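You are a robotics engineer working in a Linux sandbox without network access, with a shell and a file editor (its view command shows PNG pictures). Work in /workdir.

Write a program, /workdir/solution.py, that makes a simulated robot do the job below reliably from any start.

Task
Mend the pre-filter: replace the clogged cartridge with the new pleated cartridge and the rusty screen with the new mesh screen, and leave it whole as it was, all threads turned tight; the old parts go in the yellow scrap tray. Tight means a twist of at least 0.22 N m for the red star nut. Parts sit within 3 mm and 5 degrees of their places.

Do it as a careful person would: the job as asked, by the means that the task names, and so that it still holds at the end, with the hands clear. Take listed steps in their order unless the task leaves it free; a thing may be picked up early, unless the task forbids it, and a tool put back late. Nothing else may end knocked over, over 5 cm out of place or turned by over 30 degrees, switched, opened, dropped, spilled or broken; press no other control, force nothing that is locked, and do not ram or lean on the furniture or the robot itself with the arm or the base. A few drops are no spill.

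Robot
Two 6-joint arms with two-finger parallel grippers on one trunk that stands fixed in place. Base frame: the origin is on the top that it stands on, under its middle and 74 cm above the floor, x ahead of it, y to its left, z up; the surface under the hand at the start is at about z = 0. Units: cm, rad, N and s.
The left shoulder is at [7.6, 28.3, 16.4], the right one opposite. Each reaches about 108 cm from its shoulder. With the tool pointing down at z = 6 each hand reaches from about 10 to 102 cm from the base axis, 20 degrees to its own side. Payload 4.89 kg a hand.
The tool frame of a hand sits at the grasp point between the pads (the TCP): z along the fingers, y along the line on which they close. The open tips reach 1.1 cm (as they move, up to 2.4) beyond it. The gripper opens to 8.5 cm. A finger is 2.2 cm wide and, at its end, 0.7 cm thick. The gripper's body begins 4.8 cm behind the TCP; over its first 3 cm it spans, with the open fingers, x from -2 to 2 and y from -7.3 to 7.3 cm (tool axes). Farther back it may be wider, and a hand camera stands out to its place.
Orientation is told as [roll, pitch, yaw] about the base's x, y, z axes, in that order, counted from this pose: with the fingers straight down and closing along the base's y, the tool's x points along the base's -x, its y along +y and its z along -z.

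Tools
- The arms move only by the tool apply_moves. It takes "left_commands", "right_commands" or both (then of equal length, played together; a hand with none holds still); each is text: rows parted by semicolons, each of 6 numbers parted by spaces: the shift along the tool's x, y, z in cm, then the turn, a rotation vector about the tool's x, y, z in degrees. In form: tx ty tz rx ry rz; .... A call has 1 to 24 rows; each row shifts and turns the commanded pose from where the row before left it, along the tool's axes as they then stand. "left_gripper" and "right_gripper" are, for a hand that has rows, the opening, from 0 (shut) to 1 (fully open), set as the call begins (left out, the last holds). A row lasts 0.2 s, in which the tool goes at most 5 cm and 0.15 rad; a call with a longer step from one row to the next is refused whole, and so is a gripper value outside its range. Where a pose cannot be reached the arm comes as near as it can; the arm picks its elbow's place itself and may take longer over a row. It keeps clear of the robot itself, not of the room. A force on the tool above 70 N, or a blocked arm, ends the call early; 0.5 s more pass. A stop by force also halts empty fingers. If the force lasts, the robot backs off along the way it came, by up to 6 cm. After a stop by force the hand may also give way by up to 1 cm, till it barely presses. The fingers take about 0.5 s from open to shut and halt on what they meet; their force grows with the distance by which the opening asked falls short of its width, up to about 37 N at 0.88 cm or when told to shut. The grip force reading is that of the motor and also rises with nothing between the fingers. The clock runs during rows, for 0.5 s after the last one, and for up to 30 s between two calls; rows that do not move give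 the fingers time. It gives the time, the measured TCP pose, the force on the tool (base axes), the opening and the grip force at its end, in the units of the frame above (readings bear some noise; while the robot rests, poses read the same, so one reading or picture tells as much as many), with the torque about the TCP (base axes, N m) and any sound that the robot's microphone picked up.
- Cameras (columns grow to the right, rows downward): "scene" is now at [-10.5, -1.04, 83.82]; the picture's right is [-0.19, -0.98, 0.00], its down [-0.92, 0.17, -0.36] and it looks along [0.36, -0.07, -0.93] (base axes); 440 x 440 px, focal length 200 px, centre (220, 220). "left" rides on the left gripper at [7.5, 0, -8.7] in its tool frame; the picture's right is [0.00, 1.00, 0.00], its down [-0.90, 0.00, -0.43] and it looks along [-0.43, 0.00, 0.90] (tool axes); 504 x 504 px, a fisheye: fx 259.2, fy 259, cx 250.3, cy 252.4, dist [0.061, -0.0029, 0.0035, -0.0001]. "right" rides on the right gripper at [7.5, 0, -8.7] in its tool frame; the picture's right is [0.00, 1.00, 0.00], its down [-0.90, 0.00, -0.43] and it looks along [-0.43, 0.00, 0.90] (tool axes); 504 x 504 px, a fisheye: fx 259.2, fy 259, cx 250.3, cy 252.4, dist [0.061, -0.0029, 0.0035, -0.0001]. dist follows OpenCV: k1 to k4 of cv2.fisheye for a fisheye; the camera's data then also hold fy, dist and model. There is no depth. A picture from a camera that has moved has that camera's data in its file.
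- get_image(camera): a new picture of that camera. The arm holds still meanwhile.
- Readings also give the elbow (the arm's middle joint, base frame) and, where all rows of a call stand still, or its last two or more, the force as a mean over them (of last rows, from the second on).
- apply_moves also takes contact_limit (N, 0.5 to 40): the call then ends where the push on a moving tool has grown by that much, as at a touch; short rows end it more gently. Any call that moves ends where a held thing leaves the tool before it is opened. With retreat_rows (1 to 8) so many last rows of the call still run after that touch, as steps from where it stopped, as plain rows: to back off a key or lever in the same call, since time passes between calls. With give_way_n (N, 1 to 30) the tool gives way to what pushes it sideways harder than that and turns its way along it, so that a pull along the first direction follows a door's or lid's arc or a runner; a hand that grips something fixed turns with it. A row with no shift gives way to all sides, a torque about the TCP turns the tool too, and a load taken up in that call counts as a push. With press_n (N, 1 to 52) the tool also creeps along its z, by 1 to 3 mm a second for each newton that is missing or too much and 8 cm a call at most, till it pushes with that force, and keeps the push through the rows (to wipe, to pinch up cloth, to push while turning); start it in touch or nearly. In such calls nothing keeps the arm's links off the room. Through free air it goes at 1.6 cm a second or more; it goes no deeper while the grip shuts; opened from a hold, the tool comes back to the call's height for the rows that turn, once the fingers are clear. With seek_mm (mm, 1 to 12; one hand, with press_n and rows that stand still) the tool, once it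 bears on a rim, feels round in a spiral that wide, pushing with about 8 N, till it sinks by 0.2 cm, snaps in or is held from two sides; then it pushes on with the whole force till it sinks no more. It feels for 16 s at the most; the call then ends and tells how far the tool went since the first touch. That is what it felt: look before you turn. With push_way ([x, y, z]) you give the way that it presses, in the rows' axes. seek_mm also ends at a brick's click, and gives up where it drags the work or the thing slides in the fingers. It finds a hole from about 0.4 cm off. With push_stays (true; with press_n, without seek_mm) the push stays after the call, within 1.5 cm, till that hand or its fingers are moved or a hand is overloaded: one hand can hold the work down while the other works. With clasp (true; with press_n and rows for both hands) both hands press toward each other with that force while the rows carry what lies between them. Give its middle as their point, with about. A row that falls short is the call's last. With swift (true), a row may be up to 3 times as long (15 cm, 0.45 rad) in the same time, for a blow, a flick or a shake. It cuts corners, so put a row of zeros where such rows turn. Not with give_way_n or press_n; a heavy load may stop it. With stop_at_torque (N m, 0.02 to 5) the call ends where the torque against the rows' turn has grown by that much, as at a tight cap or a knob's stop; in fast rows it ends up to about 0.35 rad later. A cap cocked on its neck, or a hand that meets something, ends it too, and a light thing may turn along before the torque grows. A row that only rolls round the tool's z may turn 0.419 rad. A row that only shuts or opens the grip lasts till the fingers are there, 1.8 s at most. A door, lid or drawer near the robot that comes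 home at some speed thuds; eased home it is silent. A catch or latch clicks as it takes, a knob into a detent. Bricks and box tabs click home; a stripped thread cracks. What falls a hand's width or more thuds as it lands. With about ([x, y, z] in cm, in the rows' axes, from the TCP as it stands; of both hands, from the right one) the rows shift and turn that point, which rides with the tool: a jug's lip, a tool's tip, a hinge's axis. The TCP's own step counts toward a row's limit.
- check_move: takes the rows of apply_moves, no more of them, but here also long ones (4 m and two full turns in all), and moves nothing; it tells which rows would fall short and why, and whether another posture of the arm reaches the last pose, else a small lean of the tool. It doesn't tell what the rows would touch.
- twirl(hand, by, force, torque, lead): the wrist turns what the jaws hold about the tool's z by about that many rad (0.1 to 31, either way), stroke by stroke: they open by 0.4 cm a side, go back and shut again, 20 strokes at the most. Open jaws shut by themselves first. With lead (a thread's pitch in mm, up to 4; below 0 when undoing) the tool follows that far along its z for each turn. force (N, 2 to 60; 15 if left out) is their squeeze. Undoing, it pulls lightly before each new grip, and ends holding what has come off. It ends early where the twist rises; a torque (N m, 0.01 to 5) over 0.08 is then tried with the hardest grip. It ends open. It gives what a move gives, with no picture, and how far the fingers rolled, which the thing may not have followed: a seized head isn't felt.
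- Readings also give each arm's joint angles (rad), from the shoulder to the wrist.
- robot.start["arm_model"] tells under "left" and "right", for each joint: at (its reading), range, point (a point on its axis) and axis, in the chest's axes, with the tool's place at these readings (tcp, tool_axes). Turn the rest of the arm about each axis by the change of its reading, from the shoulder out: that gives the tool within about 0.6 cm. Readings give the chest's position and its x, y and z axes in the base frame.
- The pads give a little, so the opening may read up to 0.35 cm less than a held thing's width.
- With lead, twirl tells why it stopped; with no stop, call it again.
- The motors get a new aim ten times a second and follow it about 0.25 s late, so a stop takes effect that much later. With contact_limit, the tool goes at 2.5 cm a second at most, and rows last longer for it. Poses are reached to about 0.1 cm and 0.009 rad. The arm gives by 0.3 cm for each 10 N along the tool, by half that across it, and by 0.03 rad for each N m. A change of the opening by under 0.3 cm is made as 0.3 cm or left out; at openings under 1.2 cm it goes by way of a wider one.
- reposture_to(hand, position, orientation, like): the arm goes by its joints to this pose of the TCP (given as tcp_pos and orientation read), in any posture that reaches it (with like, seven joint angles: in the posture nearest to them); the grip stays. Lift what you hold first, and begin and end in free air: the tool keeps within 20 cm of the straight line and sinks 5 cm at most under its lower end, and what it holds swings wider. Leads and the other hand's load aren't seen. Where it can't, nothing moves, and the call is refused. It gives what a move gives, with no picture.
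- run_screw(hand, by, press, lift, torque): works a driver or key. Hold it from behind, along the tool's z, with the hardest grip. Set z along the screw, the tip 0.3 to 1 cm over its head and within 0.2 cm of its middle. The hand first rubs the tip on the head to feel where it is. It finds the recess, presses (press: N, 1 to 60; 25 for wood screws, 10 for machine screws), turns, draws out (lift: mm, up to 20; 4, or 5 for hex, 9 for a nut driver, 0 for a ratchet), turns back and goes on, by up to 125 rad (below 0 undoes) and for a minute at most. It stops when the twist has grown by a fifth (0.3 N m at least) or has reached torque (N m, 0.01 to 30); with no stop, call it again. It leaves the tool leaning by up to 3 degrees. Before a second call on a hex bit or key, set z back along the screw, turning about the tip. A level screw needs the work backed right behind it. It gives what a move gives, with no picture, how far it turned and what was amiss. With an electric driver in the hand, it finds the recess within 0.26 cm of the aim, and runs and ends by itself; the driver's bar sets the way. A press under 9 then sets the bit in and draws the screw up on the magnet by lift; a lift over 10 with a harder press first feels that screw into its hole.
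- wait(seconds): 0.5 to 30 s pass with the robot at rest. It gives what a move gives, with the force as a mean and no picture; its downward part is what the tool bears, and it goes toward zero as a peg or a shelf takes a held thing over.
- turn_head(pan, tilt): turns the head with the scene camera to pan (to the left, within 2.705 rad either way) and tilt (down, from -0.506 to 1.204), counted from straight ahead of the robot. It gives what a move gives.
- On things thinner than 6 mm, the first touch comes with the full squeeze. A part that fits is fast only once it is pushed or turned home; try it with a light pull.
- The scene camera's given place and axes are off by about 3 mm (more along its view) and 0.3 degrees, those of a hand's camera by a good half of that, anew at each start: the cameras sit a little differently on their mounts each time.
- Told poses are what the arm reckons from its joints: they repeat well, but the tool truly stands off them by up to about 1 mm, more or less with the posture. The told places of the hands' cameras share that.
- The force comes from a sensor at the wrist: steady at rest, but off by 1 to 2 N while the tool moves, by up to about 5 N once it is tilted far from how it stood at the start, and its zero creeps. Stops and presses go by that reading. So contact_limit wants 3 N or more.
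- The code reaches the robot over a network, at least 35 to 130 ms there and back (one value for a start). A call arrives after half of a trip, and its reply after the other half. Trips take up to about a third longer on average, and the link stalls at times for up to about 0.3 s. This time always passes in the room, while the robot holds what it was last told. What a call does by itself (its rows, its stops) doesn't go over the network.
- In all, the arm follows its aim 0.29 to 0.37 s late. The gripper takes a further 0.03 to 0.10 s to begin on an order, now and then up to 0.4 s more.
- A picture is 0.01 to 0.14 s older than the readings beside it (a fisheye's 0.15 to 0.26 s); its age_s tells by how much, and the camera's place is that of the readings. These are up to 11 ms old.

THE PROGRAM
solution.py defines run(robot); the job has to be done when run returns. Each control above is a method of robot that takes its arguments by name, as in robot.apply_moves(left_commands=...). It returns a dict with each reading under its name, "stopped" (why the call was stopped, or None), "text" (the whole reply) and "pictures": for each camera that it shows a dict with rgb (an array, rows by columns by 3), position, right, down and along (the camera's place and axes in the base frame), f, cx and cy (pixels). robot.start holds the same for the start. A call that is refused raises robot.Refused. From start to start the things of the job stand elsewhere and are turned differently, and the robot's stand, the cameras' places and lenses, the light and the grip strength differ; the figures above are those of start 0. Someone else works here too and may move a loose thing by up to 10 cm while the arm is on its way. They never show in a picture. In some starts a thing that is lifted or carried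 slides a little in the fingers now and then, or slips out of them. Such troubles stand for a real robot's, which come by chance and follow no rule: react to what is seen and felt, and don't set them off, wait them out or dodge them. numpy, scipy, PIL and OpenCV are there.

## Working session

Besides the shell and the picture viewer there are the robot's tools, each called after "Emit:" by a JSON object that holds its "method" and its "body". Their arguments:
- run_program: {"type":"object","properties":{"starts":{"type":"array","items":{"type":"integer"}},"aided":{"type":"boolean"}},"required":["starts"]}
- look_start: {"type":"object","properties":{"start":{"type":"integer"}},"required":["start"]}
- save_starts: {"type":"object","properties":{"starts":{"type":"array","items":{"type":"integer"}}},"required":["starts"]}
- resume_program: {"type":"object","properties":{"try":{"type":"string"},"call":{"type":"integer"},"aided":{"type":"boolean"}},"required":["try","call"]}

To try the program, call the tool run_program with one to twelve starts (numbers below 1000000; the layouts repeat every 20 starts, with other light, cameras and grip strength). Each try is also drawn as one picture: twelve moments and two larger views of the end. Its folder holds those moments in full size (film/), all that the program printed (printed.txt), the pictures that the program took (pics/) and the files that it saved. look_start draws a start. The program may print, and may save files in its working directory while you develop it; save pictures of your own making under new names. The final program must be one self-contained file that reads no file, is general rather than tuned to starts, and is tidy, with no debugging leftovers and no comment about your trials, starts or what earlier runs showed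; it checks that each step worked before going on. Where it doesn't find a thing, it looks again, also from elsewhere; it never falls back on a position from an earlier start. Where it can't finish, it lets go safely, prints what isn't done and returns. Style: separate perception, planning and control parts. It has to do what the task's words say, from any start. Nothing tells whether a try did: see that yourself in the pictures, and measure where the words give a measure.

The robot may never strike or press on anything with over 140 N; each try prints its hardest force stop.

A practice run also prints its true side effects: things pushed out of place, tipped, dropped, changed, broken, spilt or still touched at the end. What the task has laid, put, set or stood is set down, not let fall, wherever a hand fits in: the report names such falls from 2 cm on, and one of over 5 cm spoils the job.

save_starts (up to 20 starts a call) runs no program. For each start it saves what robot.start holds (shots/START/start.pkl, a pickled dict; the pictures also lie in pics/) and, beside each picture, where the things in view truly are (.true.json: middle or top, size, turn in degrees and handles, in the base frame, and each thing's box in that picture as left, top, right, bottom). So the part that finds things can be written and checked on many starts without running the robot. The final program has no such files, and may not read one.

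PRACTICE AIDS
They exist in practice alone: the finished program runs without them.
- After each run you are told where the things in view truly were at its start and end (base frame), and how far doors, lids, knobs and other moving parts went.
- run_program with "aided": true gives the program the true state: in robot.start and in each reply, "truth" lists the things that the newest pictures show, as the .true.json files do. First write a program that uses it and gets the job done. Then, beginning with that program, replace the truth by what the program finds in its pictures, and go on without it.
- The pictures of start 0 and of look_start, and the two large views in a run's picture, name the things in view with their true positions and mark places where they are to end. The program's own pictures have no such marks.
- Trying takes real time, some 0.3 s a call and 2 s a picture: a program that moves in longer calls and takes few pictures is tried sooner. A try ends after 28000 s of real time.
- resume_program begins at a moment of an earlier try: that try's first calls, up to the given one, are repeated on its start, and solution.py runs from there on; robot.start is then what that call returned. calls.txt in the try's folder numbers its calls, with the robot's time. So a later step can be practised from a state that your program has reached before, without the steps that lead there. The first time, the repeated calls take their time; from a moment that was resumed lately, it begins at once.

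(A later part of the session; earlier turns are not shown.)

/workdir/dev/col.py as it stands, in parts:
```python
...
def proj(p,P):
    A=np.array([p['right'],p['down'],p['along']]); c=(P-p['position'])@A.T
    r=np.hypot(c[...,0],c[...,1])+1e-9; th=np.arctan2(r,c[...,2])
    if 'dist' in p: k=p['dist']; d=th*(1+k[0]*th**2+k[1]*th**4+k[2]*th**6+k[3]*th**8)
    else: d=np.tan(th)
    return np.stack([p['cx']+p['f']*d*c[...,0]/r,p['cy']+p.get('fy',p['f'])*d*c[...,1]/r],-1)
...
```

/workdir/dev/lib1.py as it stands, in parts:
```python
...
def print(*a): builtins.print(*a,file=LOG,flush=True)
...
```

```bash
cd /workdir && cat > src/a_model.py <<'E'
"""Mend the pre-filter: take it apart, scrap the old cartridge and screen, fit the new ones, close it.

The left arm does the work and the right one is folded away. The file has four parts: perception
(outline models fitted to the pictures), planning (arm geometry, clearance, free spots), control
(guarded moves of the hand) and the job itself. Lengths are in cm, angles in degrees unless named rad.
"""
from dataclasses import dataclass

import cv2
import numpy as np
from scipy.ndimage import map_coordinates
from scipy.optimize import least_squares, minimize
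from scipy.spatial.transform import Rotation

UP = np.array([0.0, 0.0, 1.0])


class Trouble(Exception):
    """A step cannot be carried through."""


@dataclass(frozen=True)
class Part:
    """A round part that sits on the tie rod, and the way it is held."""
    name: str
    colour: str     # of its top face
    radius: float
    height: float
    bore: float     # radius of its hole
    seat: float     # height of its top over the table when it is fitted
    lean: float     # of the hand that holds it; the rod must pass the palm
    depth: float    # of the grip point under its top


NUT = Part('star nut', 'red', 1.8, 1.8, 0.45, 18.1, 0, -0.85)
COLLAR = Part('collar', 'black', 1.3, 1.0, 0.5, 16.3, 0, -1.6)
DOME = Part('dome', 'clear', 2.8, 10.7, 0.5, 15.3, 0, 1.0)
OLD_SCREEN = Part('rusty screen', 'grey', 2.0, 4.5, 0.6, 14.6, 40, 1.3)
NEW_SCREEN = Part('mesh screen', 'grey', 2.0, 4.5, 0.6, 14.6, 40, 1.3)
OLD_CARTRIDGE = Part('clogged cartridge', 'blue', 2.2, 5.5, 0.55, 10.1, 40, 1.6)
NEW_CARTRIDGE = Part('pleated cartridge', 'blue', 2.2, 5.5, 0.55, 10.1, 40, 1.6)

ROD_TOP, ROD_TIP_RADIUS = 17.7, 0.27
BOARD_HALF, BOARD_TOP = (10.0, 27.0), 0.6
TRAY_HALF, TRAY_FLOOR, TRAY_RIM = (8.5, 6.5), 1.0, 3.6
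LEAFLET_HALF, LEAFLET_HEIGHT = (9.65, 21.0), 26.5


@dataclass
class Place:
    """Where a part is: the middle of its top face and its axis, foot to top."""
    top: np.ndarray
    axis: np.ndarray


@dataclass
class Rect:
    """A rectangle on the table."""
    centre: np.ndarray
    yaw: float
    half: tuple

    def axes(self):
        c, s = np.cos(np.radians(self.yaw)), np.sin(np.radians(self.yaw))
        return np.array([[c, s], [-s, c]])

    def local(self, points):
        return (points[..., :2] - self.centre) @ self.axes().T

    def outside(self, points):
        """Distance from the rectangle's edge, below zero inside it."""
        return box_distance(np.abs(self.local(points)) - self.half)


def box_distance(excess):
    return np.linalg.norm(np.maximum(excess, 0), axis=-1) + np.minimum(excess.max(axis=-1), 0)


def unit(vectors):
    return vectors / (np.linalg.norm(vectors, axis=-1, keepdims=True) + 1e-12)


def at_height(point, z):
    return np.array([point[0], point[1], z], float)


def tilt_of(axis):
    return np.degrees(np.arccos(np.clip(axis[2], -1, 1)))


def grid(*ranges):
    return np.stack(np.meshgrid(*ranges, indexing='ij'), -1).reshape(-1, len(ranges))


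def around(value, reach, step):
    count = int(np.ceil(reach / step))
    return value + step * np.arange(-count, count + 1)


E
cat > src/b_perception.py <<'E'
# ------------------------------------------------------------------------------------------ perception

class View:
    """A picture with its camera. `mount` corrects the camera's place and turn (rad), in its own axes."""

    def __init__(self, picture, mount=np.zeros(6)):
        self.picture = picture
        self.log = np.log(picture['rgb'].astype(np.float32) + 15)
        self.slopes = {}
        self.set_mount(mount)

    def set_mount(self, mount):
        axes = np.array([self.picture[key] for key in ('right', 'down', 'along')], float)
        self.eye = np.array(self.picture['position'], float) + mount[:3] @ axes
        self.axes = Rotation.from_rotvec(mount[3:]).as_matrix() @ unit(axes)

    def project(self, points):
        picture = self.picture
        local = (points - self.eye) @ self.axes.T
        off_axis = np.hypot(local[..., 0], local[..., 1]) + 1e-9
        angle = np.arctan2(off_axis, local[..., 2])
        if picture.get('model') == 'fisheye':
            spread = angle * np.polyval([*picture['dist'][::-1], 1], angle ** 2)
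        else:
            spread = np.tan(np.minimum(angle, 1.5))
        focal = np.array([picture['f'], picture.get('fy', picture['f'])])
        return local[..., :2] * (spread / off_axis)[..., None] * focal + [picture['cx'], picture['cy']]

    def pixel_size(self, point):
        return np.linalg.norm(point - self.eye) / self.picture['f']

    def sample(self, image, pixels):
        return map_coordinates(image, [pixels[..., 1], pixels[..., 0]], order=1, cval=0)

    def mask(self, colour):
        """Where the picture has this colour, judged by channel ratios so that shade matters little."""
        red, green, blue = np.moveaxis(cv2.GaussianBlur(self.log, (0, 0), 0.8), -1, 0)
        neutral = (np.abs(blue - red - 0.1) < 0.3) & (np.abs(red - green) < 0.2)
        return {'red': (red - green > 0.35) & (blue - green > -0.3),
                'yellow': (green - blue > 0.4) & (red - green < 0.35),
                'blue': (blue - red > 0.3) & (blue - green > 0.12),
                'grey': neutral & (green < 5.0),
                'black': neutral & (green < 4.6),
                'white': (np.abs(red - blue) < 0.14) & (green > 4.75),
                'clear': green > 3.8}[colour].astype(np.float32)

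    def edge_strength(self, points, tangents, blur):
        """How clearly (0 to 1) the picture has an edge at each point that runs along its tangent."""
        if blur not in self.slopes:
            smooth = cv2.GaussianBlur(self.log, (0, 0), blur)
            shade = smooth.mean(-1, keepdims=True)
            down, right = np.gradient(np.dstack([shade, 1.5 * (smooth - shade)]), axis=(0, 1))
            gain = 2 * np.pi * (blur ** 2 + 1)
            self.slopes[blur] = [gain * (a * b).sum(-1) for a, b in ((right, right), (right, down), (down, down))]
        pixels = self.project(points)
        u, v = np.moveaxis(unit(self.project(points + 0.01 * tangents) - pixels), -1, 0)
        xx, xy, yy = (self.sample(slope, pixels) for slope in self.slopes[blur])
        across = np.sqrt(np.maximum(xx * v * v - 2 * xy * u * v + yy * u * u, 0))
        along = np.sqrt(np.maximum(xx * u * u + 2 * xy * u * v + yy * v * v, 0))
        excess = np.maximum(across - 1.5 * along, 0)
        return excess / (excess + 0.15)


def ring(axis, count):
    """Outward and tangent directions round an axis."""
    first = unit(np.cross(axis, [0.0, 1.0, 0.0] if abs(axis[1]) < 0.9 else [1.0, 0.0, 0.0]))
    angles = np.arange(count)[:, None] * 2 * np.pi / count
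    outward = np.cos(angles) * first + np.sin(angles) * np.cross(axis, first)
    return outward, np.cross(axis, outward)


def outline(part, tops, axis, eye):
    """The edges that a part shows to the eye, for several places of it: (points, tangents, weights) each."""
    tops = tops[:, None]
    outward, tangent = ring(axis, 36)
    rim = tops + part.radius * outward
    foot = rim - part.height * axis
    facing = ((eye - rim) * outward).sum(-1) > 0
    top_seen = (eye - tops) @ axis > 0
    foot_seen = (eye - tops) @ axis < -part.height
    dim = part.colour in ('black', 'clear')
    edges = [(tops + part.bore * outward[::2], tangent[::2], top_seen * (0.2 if dim else 1.0))]
    if part.colour == 'red':
        return edges
    edges += [(rim, tangent, np.where(top_seen, np.where(facing & dim, 0.0, 1.0), facing)),
              (foot, tangent, (facing | foot_seen) * (1.0 if dim else 0.4))]
    level = (eye - tops) - ((eye - tops) @ axis)[..., None] * axis
    cosine = np.minimum(part.radius / (np.linalg.norm(level, axis=-1, keepdims=True) + 1e-9), 1)
    drops = np.linspace(0.1, 0.9, 6)[:, None] * part.height * axis
    for side in (-1, 1):
        flank = cosine * unit(level) + side * np.sqrt(1 - cosine ** 2) * np.cross(axis, unit(level))
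        length = part.height * np.linalg.norm(np.cross(unit(eye - tops), axis), axis=-1) / part.radius
        edges.append((tops + part.radius * flank - drops, axis, (cosine[..., 0] < 0.9) * np.minimum(length, 2) / 2))
    return edges


def match(view, part, tops, axis, blur):
    """How well (0 to 1) the part's outline lies on edges of the picture, for each of the places."""
    edges = outline(part, tops, axis, view.eye)
    points, tangents, weights = (np.concatenate(column, axis=1) for column in zip(*(
        (p, np.broadcast_to(t, p.shape), np.broadcast_to(w, p.shape[:2])) for p, t, w in edges)))
    return (view.edge_strength(points, tangents, blur) * weights).sum(1) / (weights.sum(1) + 1e-9)


def colour_share(view, part, tops, axis):
    """The share of the top face that has the part's colour, for each of the places."""
    face = tops[:, None] + (0.4 * part.bore + 0.55 * part.radius) * ring(axis, 10)[0]
    return view.sample(view.mask(part.colour), view.project(face)).mean(1)


def refine(views, part, place, height_doubt=0.0, tilt_doubt=0.0):
    """Fit the part's place to the pictures; its height and tilt are free by about their doubts."""
    sideways = ring(place.axis, 4)[0][:2]
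    pixel = min(view.pixel_size(place.top) for view in views)
    free = np.array([True, True, height_doubt > 0, tilt_doubt > 0, tilt_doubt > 0])
    scale = np.array([pixel, pixel, 3 * pixel, 0.04, 0.04])
    doubt = np.array([np.inf, np.inf, height_doubt, np.radians(tilt_doubt), np.radians(tilt_doubt)])[free]
    sight = unit(np.mean([view.eye for view in views], axis=0) - place.top)

    def placed(values):
        change = np.zeros(5)
        change[free] = values * scale[free]
        top = place.top + at_height(change, 0) + change[2] * sight / sight[2]
        return Place(top, unit(place.axis + change[3:] @ sideways))

    def fit(values, blur):
        trial = placed(values)
        return np.mean([match(view, part, trial.top[None], trial.axis, blur)[0] for view in views])

    values = np.zeros(free.sum())
    for blur in (2.5, 1.0):
        simplex = values + np.vstack([0 * values, 0.7 * blur * np.eye(len(values))])
        values = minimize(lambda v: 0.004 * np.sum((v * scale[free] / doubt) ** 2) - fit(v, blur), values,
                          method='Nelder-Mead', options=dict(initial_simplex=simplex, xatol=0.03, fatol=1e-3)).x
    return placed(values), fit(values, 1.0)


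def candidates(view, part, tops, axis, count):
    """The best few distinct places among the given ones."""
    share = colour_share(view, part, tops, axis)
    tops, share = tops[share > 0.55], share[share > 0.55]
    if not len(tops):
        return []
    scores = share * np.concatenate([match(view, part, tops[i:i + 4000], axis, 2.5) for i in range(0, len(tops), 4000)])
    best = []
    while len(best) < count and scores.max() > 0:
        best.append(Place(tops[scores.argmax()], axis))
        scores[np.linalg.norm(tops - best[-1].top, axis=1) < part.radius] = 0
    return best


E
cat > dev/tp1.py <<'E'
import pickle,glob,collections,time,sys
exec(open('/workdir/src/a_model.py').read()+open('/workdir/src/b_perception.py').read())
np.set_printoptions(suppress=True,precision=2,linewidth=160)
NAMES={'pleated cartridge':('pleated',NEW_CARTRIDGE),'mesh screen':('mesh',NEW_SCREEN),'red star nut':('nut',NUT),'black sealing collar':('collar',COLLAR),'clear sight dome':('dome',DOME)}
def tplace(t,part):
    a=np.radians(t['tilt']); ax=np.array([np.sin(a),0,np.cos(a)])
    return Place(np.array(t['centre'])+ax*part.height/2,ax)
if __name__=='__main__':
  for f in sorted(glob.glob('/workdir/runs/006*/shots.pkl')):
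    s=pickle.load(open(f,'rb'))[0]; v=View(s['pic']); T={t['name']:t for t in s['truth']}
    for n in ('pleated cartridge','mesh screen','red star nut'):
        part=NAMES[n][1]; tp=tplace(T[n],part); t0=time.time()
        z=part.seat if part is NUT else part.height+0.4
        tops=grid(np.arange(0,36,0.25),np.arange(-12,40,0.25),[z])
        out=[]
        for c in candidates(v,part,tops,UP,4):
            p,sc=refine([v],part,c,0.4,0 if part is NUT else 10); out.append((sc,p))
        out.sort(key=lambda o:-o[0])
        print(f[-22:-10],n[:5],'err',out[0][1].top-tp.top,'tilt %4.1f/%2d'%(tilt_of(out[0][1].axis),T[n]['tilt']),[round(o[0],2) for o in out],out[1][1].top if len(out)>1 else '','%.1fs'%(time.time()-t0))
E
python dev/tp1.py 2>&1 | sed 's/np.float64//g'
```

```text
s/006_start1 pleat err [-0.13 -0.22 -0.55] tilt  4.0/ 0 [(0.73), (0.57), (0.23), (0.17)] [20.99 -4.9   5.92] 1.1s
s/006_start1 mesh  err [-0.05 -0.26 -0.39] tilt  1.1/ 0 [(0.7), (0.42), (0.33), (0.28)] [16.88  5.57  4.75] 1.0s
s/006_start1 red s err [ 0.02 -0.35 -0.57] tilt  0.0/ 0 [(0.57)]  0.1s
/006_start10 pleat err [-0.07 -0.18 -0.36] tilt  4.1/ 0 [(0.72), (0.23), (0.22), (0.18)] [20.94 -6.72  6.04] 1.0s
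/006_start10 mesh  err [-0.17 -0.15 -0.2 ] tilt  3.0/ 0 [(0.66), (0.34), (0.34), (0.32)] [17.3   1.05  5.03] 0.8s
/006_start10 red s err [-0.06  0.   -0.45] tilt  0.0/ 0 [(0.67), (0.35)] [16.99  3.08 18.28] 0.1s
/006_start11 pleat err [-0.03 -0.14 -0.45] tilt  7.5/ 0 [(0.72), (0.56), (0.18), (0.15)] [21.03 -4.86  5.86] 1.0s
/006_start11 mesh  err [ 0.01 -0.22 -0.34] tilt  7.9/ 0 [(0.73), (0.38), (0.32), (0.31)] [2.27 1.47 4.9 ] 1.0s
/006_start11 red s err [ 0.02  0.01 -0.46] tilt  0.0/ 0 [(0.7)]  0.1s
/006_start12 pleat err [-0.16 -0.28 -0.32] tilt  5.3/ 0 [(0.78), (0.24), (0.22), (0.19)] [20.55 -7.22  5.83] 1.0s
/006_start12 mesh  err [-0.23 -0.28 -0.41] tilt  1.1/ 0 [(0.69), (0.4), (0.34), (0.3)] [16.89  1.05  5.21] 0.9s
/006_start12 red s err [-0.24 -0.16 -0.09] tilt  0.0/ 0 [(0.58), (0.45), (0.44)] [17.75  2.28 18.25] 0.2s
s/006_start2 pleat err [-0.35  0.01 -0.04] tilt  4.8/13 [(0.8), (0.25), (0.24), (0.22)] [ 3.74 -3.72  5.93] 1.0s
s/006_start2 mesh  err [-0.33  0.04 -0.4 ] tilt  2.6/ 0 [(0.65), (0.43), (0.34), (0.32)] [16.8   1.09  5.  ] 1.0s
s/006_start2 red s err [-0.19  0.23  0.33] tilt  0.0/ 0 [(0.56), (0.46), (0.41)] [17.71  2.49 18.27] 0.2s
s/006_start3 pleat err [-0.01 -0.3  -0.25] tilt  6.4/ 0 [(0.77), (0.23), (0.21), (0.21)] [11.9  -7.18  5.96] 1.1s
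s/006_start3 mesh  err [-0.09 -0.38 -0.41] tilt  3.5/ 0 [(0.67), (0.35), (0.34), (0.28)] [17.03  0.78  5.03] 0.9s
s/006_start3 red s err [-0.04 -0.4  -0.64] tilt  0.0/ 0 [(0.59), (0.34)] [16.98  2.57 18.12] 0.1s
s/006_start4 pleat err [-0.1  -0.05 -0.32] tilt  5.2/ 0 [(0.78), (0.24), (0.24), (0.23)] [20.87 -7.01  5.88] 1.0s
s/006_start4 mesh  err [-0.24 -0.01  0.01] tilt  5.3/13 [(0.78), (0.39), (0.32), (0.3)] [16.98  1.07  5.06] 0.9s
s/006_start4 red s err [-0.11 -0.26 -0.21] tilt  0.0/ 0 [(0.53), (0.35)] [17.03  2.94 18.12] 0.1s
s/006_start5 pleat err [-0.43 -0.11 -0.22] tilt  6.7/ 0 [(0.77), (0.63), (0.24), (0.2)] [ 20.85 -13.52   5.87] 1.0s
s/006_start5 mesh  err [-0.45 -0.17 -0.4 ] tilt  8.3/ 0 [(0.76), (0.44), (0.32), (0.31)] [16.7  -3.88  4.71] 0.8s
s/006_start5 red s err [-0.37 -0.02  0.15] tilt  0.0/ 0 [(0.63), (0.32)] [16.54 -2.17 18.17] 0.1s
s/006_start6 pleat err [-0.46 -0.2  -0.42] tilt  3.6/ 0 [(0.73), (0.25), (0.23), (0.22)] [23.42 24.26  5.91] 0.9s
s/006_start6 mesh  err [-0.56 -0.28 -0.34] tilt 10.1/15 [(0.79), (0.38), (0.35), (0.31)] [16.54  1.01  5.28] 1.1s
s/006_start6 red s err [-0.35 -0.04 -0.32] tilt  0.0/ 0 [(0.54)]  0.1s
s/006_start7 pleat err [-0.3   0.04  0.02] tilt  4.3/12 [(0.79), (0.4), (0.21), (0.15)] [20.21 -5.08  5.83] 1.3s
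s/006_start7 mesh  err [-0.24  0.07 -0.29] tilt  4.2/ 0 [(0.75), (0.3), (0.25), (0.23)] [2.01 1.48 4.94] 0.9s
s/006_start7 red s err [-0.18  0.09 -0.64] tilt  0.0/ 0 [(0.55)]  0.1s
s/006_start8 pleat err [-0.31 -0.01 -0.33] tilt  2.6/ 0 [(0.77), (0.24), (0.24), (0.22)] [11.59 -6.85  5.98] 1.4s
s/006_start8 mesh  err [-0.43 -0.05 -0.1 ] tilt  7.0/15 [(0.77), (0.42), (0.32), (0.24)] [16.69  1.02  4.98] 0.9s
s/006_start8 red s err [-0.3  -0.06  0.06] tilt  0.0/ 0 [(0.55), (0.48), (0.41)] [17.61  2.36 18.16] 0.2s
s/006_start9 pleat err [ 0.09 -0.61 -0.39] tilt  5.7/ 0 [(0.75), (0.24), (0.23), (0.19)] [12.31 -7.41  5.84] 1.5s
s/006_start9 mesh  err [ 0.02 -0.58 -0.31] tilt  1.0/ 0 [(0.74), (0.35), (0.34), (0.32)] [17.17  0.69  5.22] 1.4s
s/006_start9 red s err [ 0.22 -0.37  0.08] tilt  0.0/ 0 [(0.58), (0.34)] [17.24  2.46 18.17] 0.1s
```

```bash
cd /workdir && python - <<'E'
s=open('src/b_perception.py').read()
s=s.replace('''        neutral = (np.abs(blue - red - 0.1) < 0.3) & (np.abs(red - green) < 0.2)
''','''        neutral = (np.abs(blue - red - 0.1) < 0.3) & (np.abs(red - green) < 0.2)
        wood = np.median((red - blue)[(green > 4.7) & (red - blue > 0.08)]) if colour == 'white' else 0
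''').replace("'white': (np.abs(red - blue) < 0.14) & (green > 4.75),","'white': (np.abs(red - blue - wood + 0.3) < 0.2) & (green > 4.75),")
s+='''def find_rectangle(views, colour, half, face, middles, yaws):
    """Find a rectangular face of one colour: (Rect, score from 0 to 1).

    `face` holds its middle and its two half sides, in the axes of the Rect that it stands on.
    """
    middle, first, second = np.array(face, float)
    steps = np.linspace(-0.9, 0.9, 7)[:, None]
    masks = [view.mask(colour) for view in views]

    def border(margin):
        return middle + np.vstack([sign * (out + margin * unit(out)) + steps * along
                                   for out, along in ((first, second), (second, first)) for sign in (-1, 1)])

    def share(poses, points):
        cos, sin = np.cos(np.radians(poses[:, 2:])), np.sin(np.radians(poses[:, 2:]))
        x, y, z = points.T
        placed = np.stack([poses[:, :1] + cos * x - sin * y, poses[:, 1:2] + sin * x + cos * y, z + 0 * cos], -1)
        return np.mean([view.sample(mask, view.project(placed)).mean(1) for view, mask in zip(views, masks)], axis=0)

    poses = np.array([(*xy, yaw) for xy in middles for yaw in yaws])
    for margin, step, turn in ((1.5, 0.5, 2.0), (0.7, 0.15, 0.6), (0.5, 0.1, 0.3)):
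        scores = share(poses, border(-margin)) - share(poses, border(margin))
        x, y, yaw = poses[scores > scores.max() - 0.005].mean(0) if margin < 1 else poses[scores.argmax()]
        poses = grid(around(x, 4 * step, step), around(y, 4 * step, step), around(yaw, 4 * turn, turn))
    return Rect(np.array([x, y]), yaw, half), scores.max()


def level_face(half, z):
    return (0, 0, z), (half[0], 0, 0), (0, half[1], 0)


WORK_AREA = grid(np.arange(5, 62, 1.5), np.arange(-40, 41, 1.5))


def find_board(views):
    return find_rectangle(views, 'blue', BOARD_HALF, level_face(BOARD_HALF, BOARD_TOP), WORK_AREA, range(-90, 90, 6))


def find_tray(views, middles=WORK_AREA):
    return find_rectangle(views, 'yellow', TRAY_HALF, level_face(TRAY_HALF, TRAY_RIM), middles, range(-90, 90, 10))


def find_leaflet(views):
    depth, width = LEAFLET_HALF
    slope = np.array([depth, 0, LEAFLET_HEIGHT]) / 2
    face = (slope - [depth, 0, 0], slope, (0, width, 0))
    return find_rectangle(views, 'white', LEAFLET_HALF, face, WORK_AREA, range(-60, 61, 5))


'''
open('src/b_perception.py','w').write(s)
E
cat > dev/tp2.py <<'E'
exec(open('/workdir/dev/tp1.py').read().split("if __name__")[0])
import json
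def show(r,t): 
    r,s=r; return '%.2f e%s y%5.1f'%(s,r.centre-t['centre'][:2],(r.yaw-t['yaw'])%180-90)
for i in range(20):
    st=pickle.load(open(f'/workdir/shots/{i}/start.pkl','rb')); T={}
    for c in ('left','right','scene'):
        J=json.load(open(f'/workdir/shots/{i}/pics/000_{c}.true.json')); J=J if isinstance(J,list) else J['things']
        T.update({t['name']:t for t in J})
    v=View(st['pictures']['scene']); t0=time.time(); n=T['red star nut']['centre']
    b=T.get('blue service board',dict(centre=n,yaw=-90))
    c=candidates(v,NUT,grid(np.arange(0,36,0.3),np.arange(-30,30,0.3),[18.1]),UP,3)
    print(i,'B',show(find_board([v]),b),'T',show(find_tray([v]),T['yellow scrap tray']),'L',show(find_leaflet([v]),T['pre-filter leaflet']),[(p.top-n)[:2] for p in c],'%.1f'%(time.time()-t0))
E
python dev/tp2.py | sed 's/array//g'
```

```text
Traceback (most recent call last):
  File "/workdir/dev/tp2.py", line 13, in <module>
    print(i,'B',show(find_board([v]),b),'T',show(find_tray([v]),T['yellow scrap tray']),'L',show(find_leaflet([v]),T['pre-filter leaflet']),[(p.top-n)[:2] for p in c],'%.1f'%(time.time()-t0))
                                                                ~^^^^^^^^^^^^^^^^^^^^^
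KeyError: 'yellow scrap tray'
```

```bash
cd /workdir && sed -i "s/T\['yellow scrap tray'\]/T.get('yellow scrap tray',dict(centre=[17,n[1]-19.5],yaw=-90))/; s/T\['pre-filter leaflet'\]/T.get('pre-filter leaflet',dict(centre=[0,0],yaw=-90))/" dev/tp2.py; python dev/tp2.py | sed 's/array//g'
```

```text
0 B 0.50 e[-0.25 14.5 ] y -1.0 T 0.91 e[-0.35  0.25] y -0.8 L 0.50 e[-0.05  0.2 ] y -0.6 [([-1.1,  0.1])] 1.4
1 B 0.34 e[ 1.65 -0.7 ] y  2.0 T 0.92 e[ 0.5  -0.15] y  0.0 L 0.50 e[ 5.97 -0.1 ] y  1.1 [([-0.5, -0.4]), ([18.7,  4.1]), ([ 1.3, -0.1])] 1.3
2 B 0.38 e[-0.45 15.07] y  0.8 T 0.93 e[0.38 0.62] y -0.1 L 0.46 e[ 5.7  -0.05] y  2.4 [([17.5,  8.8]), ([-0.8,  0.4]), ([1. , 0.4])] 1.7
3 B 0.36 e[-0.27 14.85] y  1.8 T 0.85 e[-0.65  0.  ] y -0.2 L 0.27 e[-21.1   24.85] y 77.8 [([-1.4, -0.2]), ([0.4, 0.1])] 1.7
4 B 0.40 e[ 1.  14.4] y -1.6 T 0.92 e[ 0.35 -0.26] y -1.2 L 0.48 e[2.85 0.15] y -1.0 [([18.1,  9.4]), ([-0.5, -0.2]), ([ 1.3, -0.2])] 1.5
5 B 0.43 e[-0.04 -0.29] y -0.3 T 0.66 e[0.15 0.5 ] y -0.1 L 0.26 e[-16.9 -30.2] y-45.6 [([15.1,  9.3]), ([-0.2,  0.3])] 1.3
6 B 0.41 e[-0.23 15.07] y -0.6 T 0.94 e[-0.25  0.5 ] y  0.7 L 0.47 e[ 5.26 -0.69] y  0.7 [([18.7, 10.9]), ([-1.1,  0.4]), ([0.7, 0.7])] 1.5
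7 B 0.50 e[ 0.3 14.5] y  0.2 T 0.91 e[0.35 0.15] y -0.4 L 0.62 e[1.5  0.43] y  1.4 [([18.7,  5.9]), ([ 0.1, -0.1])] 1.3
8 B 0.41 e[ 0.43 14.65] y -0.6 T 0.96 e[0.15 0.2 ] y  0.1 L 0.46 e[6.42 0.2 ] y -1.0 [([-0.8,  0.1]), ([1. , 0.1])] 1.5
9 B 0.38 e[ 0.07 15.  ] y  2.0 T 0.91 e[-0.15  0.35] y -0.3 L 0.27 e[-25.55 -39.4 ] y-34.8 [([17.5, 10.6]), ([-1.1,  0.4]), ([0.7, 0.4])] 1.4
10 B 0.44 e[ 0.27 14.57] y -0.6 T 0.88 e[ 0.35 -0.18] y -0.3 L 0.64 e[1.5 0.2] y -0.2 [([-0.5, -0.2])] 1.4
11 B 0.40 e[ 0.52 15.15] y -0.9 T 0.85 e[0.15 0.5 ] y  0.3 L 0.55 e[5.95 1.2 ] y -0.4 [([-0.8, -0.1]), ([1. , 0.8])] 1.2
12 B 0.36 e[ 0.79 14.5 ] y  0.8 T 0.90 e[ 0.   -0.25] y -0.8 L 0.46 e[5.9  0.05] y -0.2 [([-1.1, -0.2]), ([ 0.7, -0.2])] 1.3
13 B 0.40 e[ 0.45 14.5 ] y  1.0 T 0.95 e[0.35 0.11] y  0.5 L 0.42 e[2.45 0.75] y  2.6 [([18.1, 10.9]), ([-0.5,  0.1])] 1.3
14 B 0.36 e[ 1.5 14.3] y  0.8 T 0.81 e[ 0.85 -0.5 ] y  0.9 L 0.48 e[ 6.65 -0.45] y  1.0 [([18.7,  5.2]), ([-0.2, -0.5]), ([ 1.6, -0.2])] 1.6
15 B 0.40 e[ 0.3  14.65] y -1.2 T 0.94 e[-0.15  0.15] y  0.9 L 0.45 e[ 5.24 -0.91] y  0.6 [([-0.8, -0.2]), ([1. , 0.1])] 1.5
16 B 0.46 e[0.73 0.1 ] y  0.6 T 0.67 e[0.7 0.5] y -0.6 L 0.25 e[-28.83  41.3 ] y 61.0 [([18.1,  5.1]), ([0.7, 0.3]), ([-1.1,  0.3])] 2.2
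17 B 0.41 e[ 0.35 14.43] y  0.6 T 0.94 e[ 0.15 -0.15] y -0.3 L 0.43 e[6.45 0.5 ] y  0.4 [([18.7,  7.3]), ([ 0.4, -0.2]), ([-1.4, -0.5])] 2.9
18 B 0.33 e[-0.1   4.95] y -1.4 T 0.93 e[0.15 0.5 ] y -1.0 L 0.26 e[-30.2  -43.57] y-68.2 [([-0.8,  0.1]), ([18.7, 10.9]), ([1. , 0.7])] 2.3
19 B 0.36 e[ 0.88 15.44] y  1.0 T 0.90 e[0.5  0.57] y  1.4 L 0.50 e[5.88 0.25] y  6.0 [([17.8,  8.5]), ([0.4, 0.7])] 2.0
```

```bash
cd /workdir && cat > dev/tp3.py <<'E'
exec(open('/workdir/dev/tp1.py').read().split("if __name__")[0])
from PIL import Image
W=[]
for i in (0,3,5,9,16,18):
    st=pickle.load(open(f'/workdir/shots/{i}/start.pkl','rb')); v=View(st['pictures']['scene'])
    m=np.dstack([v.mask('white'),v.mask('yellow'),v.mask('blue')])*255
    L=cv2.GaussianBlur(v.log,(0,0),0.8); rb=np.clip((L[...,0]-L[...,2])*400+100,0,255)
    W.append(np.vstack([v.picture['rgb'][70:310,100:340],m[70:310,100:340],np.dstack([rb]*3)[70:310,100:340]]))
Image.fromarray(np.hstack(W).astype(np.uint8)).save('/workdir/v/a.png')
E
python dev/tp3.py
```

```text
(no output)
```

View /workdir/v/a.png

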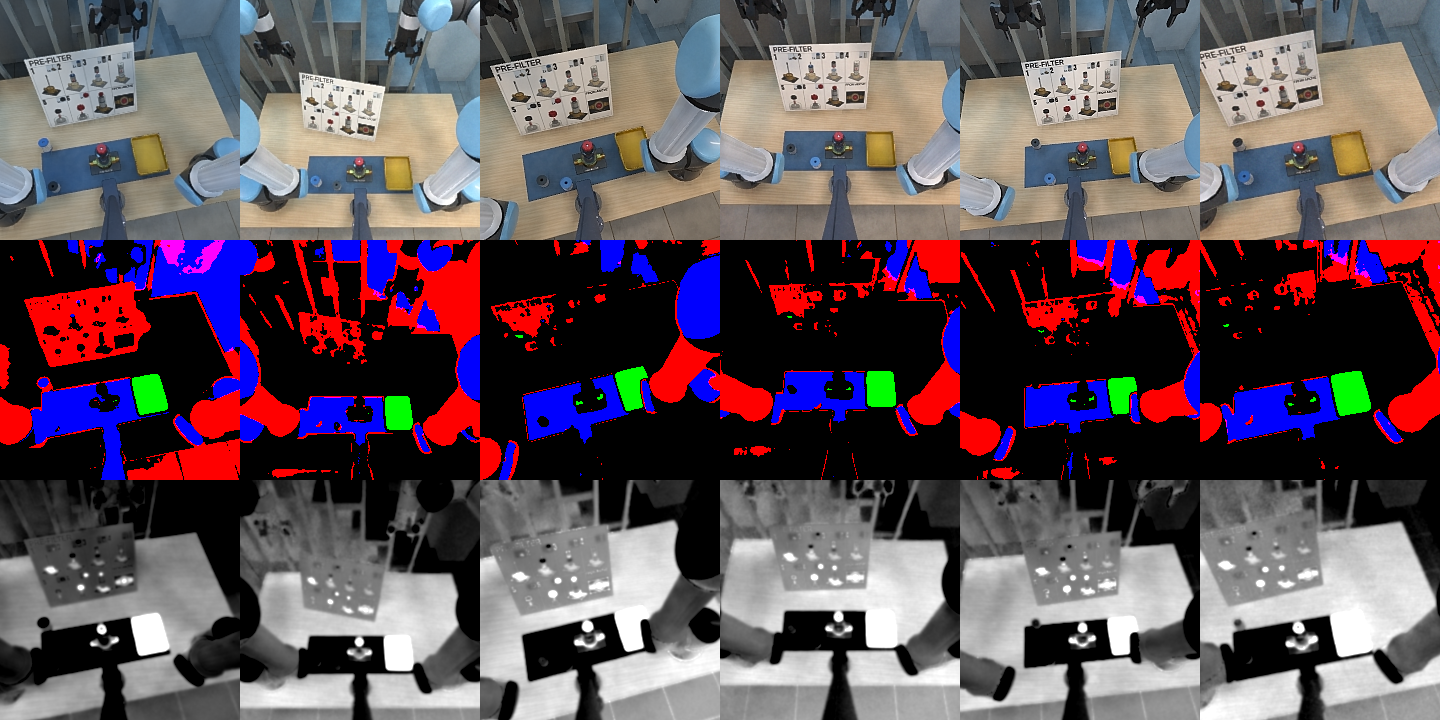

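```bash
cd /workdir && python - <<'E'
s=open('src/b_perception.py').read()
s=s.replace('''        wood = np.median((red - blue)[(green > 4.7) & (red - blue > 0.08)]) if colour == 'white' else 0
''','').replace("'white': (np.abs(red - blue - wood + 0.3) < 0.2) & (green > 4.75),","'white': 4 * cv2.morphologyEx(blue - np.abs(red - blue), cv2.MORPH_CLOSE, np.ones((7, 7))),")
s=s.replace("def find_rectangle(views, colour, half","def find_rectangle(views, colours, half").replace("masks = [view.mask(colour) for view in views]","masks = [sum(view.mask(colour) for colour in colours) for view in views]")
s=s.replace("""        return np.mean([view.sample(mask, view.project(placed)).mean(1) for view, mask in zip(views, masks)], axis=0)
""","""        return np.array([view.sample(mask, view.project(placed)) for view, mask in zip(views, masks)])
""").replace("scores = share(poses, border(-margin)) - share(poses, border(margin))","scores = np.clip(shown(poses, border(-margin)) - shown(poses, border(margin)), -1, 1).mean((0, 2))").replace("def share(poses","def shown(poses")
s=s.replace("(views, 'blue', BOARD","(views, ('blue', 'yellow'), BOARD").replace("(views, 'yellow', TRAY","(views, ('yellow',), TRAY").replace("(views, 'white', LEAF","(views, ('white',), LEAF")
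open('src/b_perception.py','w').write(s)
E
python dev/tp2.py | sed 's/array//g' | cut -c1-110
```

```text
0 B 0.66 e[-0.3   0.42] y -0.2 T 0.91 e[-0.35  0.25] y -0.8 L 0.51 e[ 5.3 -0.4] y  2.4 [([-1.1,  0.1])] 1.8
1 B 0.50 e[ 1.65 -0.22] y  2.2 T 0.92 e[ 0.5  -0.15] y  0.0 L 0.62 e[ 6.55 -0.48] y  4.6 [([-0.5, -0.4]), ([18
2 B 0.46 e[0.35 0.5 ] y  0.0 T 0.93 e[0.38 0.62] y -0.1 L 0.64 e[5.5  0.35] y  2.4 [([17.5,  8.8]), ([-0.8,  0
3 B 0.40 e[-0.65  0.27] y -0.6 T 0.85 e[-0.65  0.  ] y -0.2 L 0.68 e[ 5.15 -0.8 ] y  2.4 [([-1.4, -0.2]), ([0.
4 B 0.54 e[ 0.44 -0.33] y  0.0 T 0.92 e[ 0.35 -0.26] y -1.2 L 0.67 e[ 1.39 -0.04] y -0.2 [([18.1,  9.4]), ([-0
5 B 0.53 e[ 0.45 -0.15] y -0.6 T 0.66 e[0.15 0.5 ] y -0.1 L 0.70 e[ 5.2 -0.1] y  3.0 [([15.1,  9.3]), ([-0.2, 
6 B 0.63 e[-0.07  0.5 ] y  0.0 T 0.94 e[-0.25  0.5 ] y  0.7 L 0.62 e[0.45 0.2 ] y -1.0 [([18.7, 10.9]), ([-1.1
7 B 0.62 e[0.31 0.04] y  0.3 T 0.91 e[0.35 0.15] y -0.4 L 0.66 e[1.07 0.05] y  0.0 [([18.7,  5.9]), ([ 0.1, -0
8 B 0.59 e[0.2 0. ] y -0.6 T 0.96 e[0.15 0.2 ] y  0.1 L 0.64 e[ 5.8 -1. ] y  2.6 [([-0.8,  0.1]), ([1. , 0.1])
9 B 0.48 e[0.   0.15] y  0.0 T 0.91 e[-0.15  0.35] y -0.3 L 0.61 e[0.53 0.37] y -0.3 [([17.5, 10.6]), ([-1.1, 
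10 B 0.51 e[ 0.3 -0.4] y  0.0 T 0.88 e[ 0.35 -0.18] y -0.3 L 0.57 e[6.62 0.05] y  3.6 [([-0.5, -0.2])] 1.3
11 B 0.42 e[0.55 0.88] y -1.2 T 0.85 e[0.15 0.5 ] y  0.3 L 0.63 e[6.02 0.57] y  2.1 [([-0.8, -0.1]), ([1. , 0.
12 B 0.39 e[ 0.5  -0.42] y -1.4 T 0.90 e[ 0.   -0.25] y -0.8 L 0.62 e[ 5.95 -0.38] y  2.4 [([-1.1, -0.2]), ([ 
13 B 0.53 e[ 0.43 -0.25] y -0.6 T 0.95 e[0.35 0.11] y  0.5 L 0.51 e[5.66 1.74] y  1.4 [([18.1, 10.9]), ([-0.5,
14 B 0.55 e[ 1.3 -1. ] y  0.6 T 0.81 e[ 0.85 -0.5 ] y  0.9 L 0.60 e[ 6.62 -1.05] y  3.0 [([18.7,  5.2]), ([-0.
15 B 0.44 e[-0.09  0.21] y -0.5 T 0.94 e[-0.15  0.15] y  0.9 L 0.67 e[ 5.17 -0.48] y  1.6 [([-0.8, -0.2]), ([1
16 B 0.63 e[0.73 0.1 ] y  0.6 T 0.67 e[0.7 0.5] y -0.6 L 0.53 e[6.62 1.42] y  1.0 [([18.1,  5.1]), ([0.7, 0.3]
17 B 0.52 e[ 0.35 -0.35] y  0.0 T 0.94 e[ 0.15 -0.15] y -0.3 L 0.59 e[ 5.7 -0.3] y  1.6 [([18.7,  7.3]), ([ 0.
18 B 0.53 e[0.11 0.39] y  0.3 T 0.93 e[0.15 0.5 ] y -1.0 L 0.67 e[5.95 0.65] y  2.6 [([-0.8,  0.1]), ([18.7, 1
19 B 0.48 e[0.9  0.35] y -0.4 T 0.90 e[0.5  0.57] y  1.4 L 0.65 e[1.39 0.67] y  0.2 [([17.8,  8.5]), ([0.4, 0.
```

```bash
cd /workdir && cat > dev/tp3.py <<'E'
exec(open('/workdir/dev/tp1.py').read().split("if __name__")[0])
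from PIL import Image
import json
W=[]
S=pickle.load(open('/workdir/runs/008_start1/shots.pkl','rb'))
for i,c in ((1,'scene'),(1,'left'),(1,'right'),(7,'right')):
    st=pickle.load(open(f'/workdir/shots/{i}/start.pkl','rb')); v=View(st['pictures'][c]); T={}
    for cc in ('left','right','scene'):
        J=json.load(open(f'/workdir/shots/{i}/pics/000_{cc}.true.json')); J=J if isinstance(J,list) else J['things']
        T.update({t['name']:t for t in J})
    t=T['pre-filter leaflet']; r=Rect(np.array(t['centre'][:2]),t['yaw']+90,LEAFLET_HALF)
    im=cv2.resize(v.picture['rgb'],None,fx=3,fy=3,interpolation=cv2.INTER_CUBIC)
    def seg(a,b,col):
        P=np.linspace(a,b,20); P=np.c_[P[:,:2]@r.axes()+r.centre,P[:,2]]
        cv2.polylines(im,[(v.project(P)*3+1).astype(np.int32)],False,col,1)
    for u,z in ((-9.65,0),(0,26.5),(9.65,0)): seg([u,-21,z],[u,21,z],(255,0,0))
    for y in (-21,21):
        seg([-9.65,y,0],[0,y,26.5],(0,255,0)); seg([9.65,y,0],[0,y,26.5],(0,255,0))
    W.append(cv2.resize(im[200:800,350:950] if c=='scene' else im,(750,750),interpolation=cv2.INTER_AREA))
Image.fromarray(np.vstack([np.hstack(W[:2]),np.hstack(W[2:])]).astype(np.uint8)).save('/workdir/v/a.png')
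E
python dev/tp3.py
```

```text
(no output)
```

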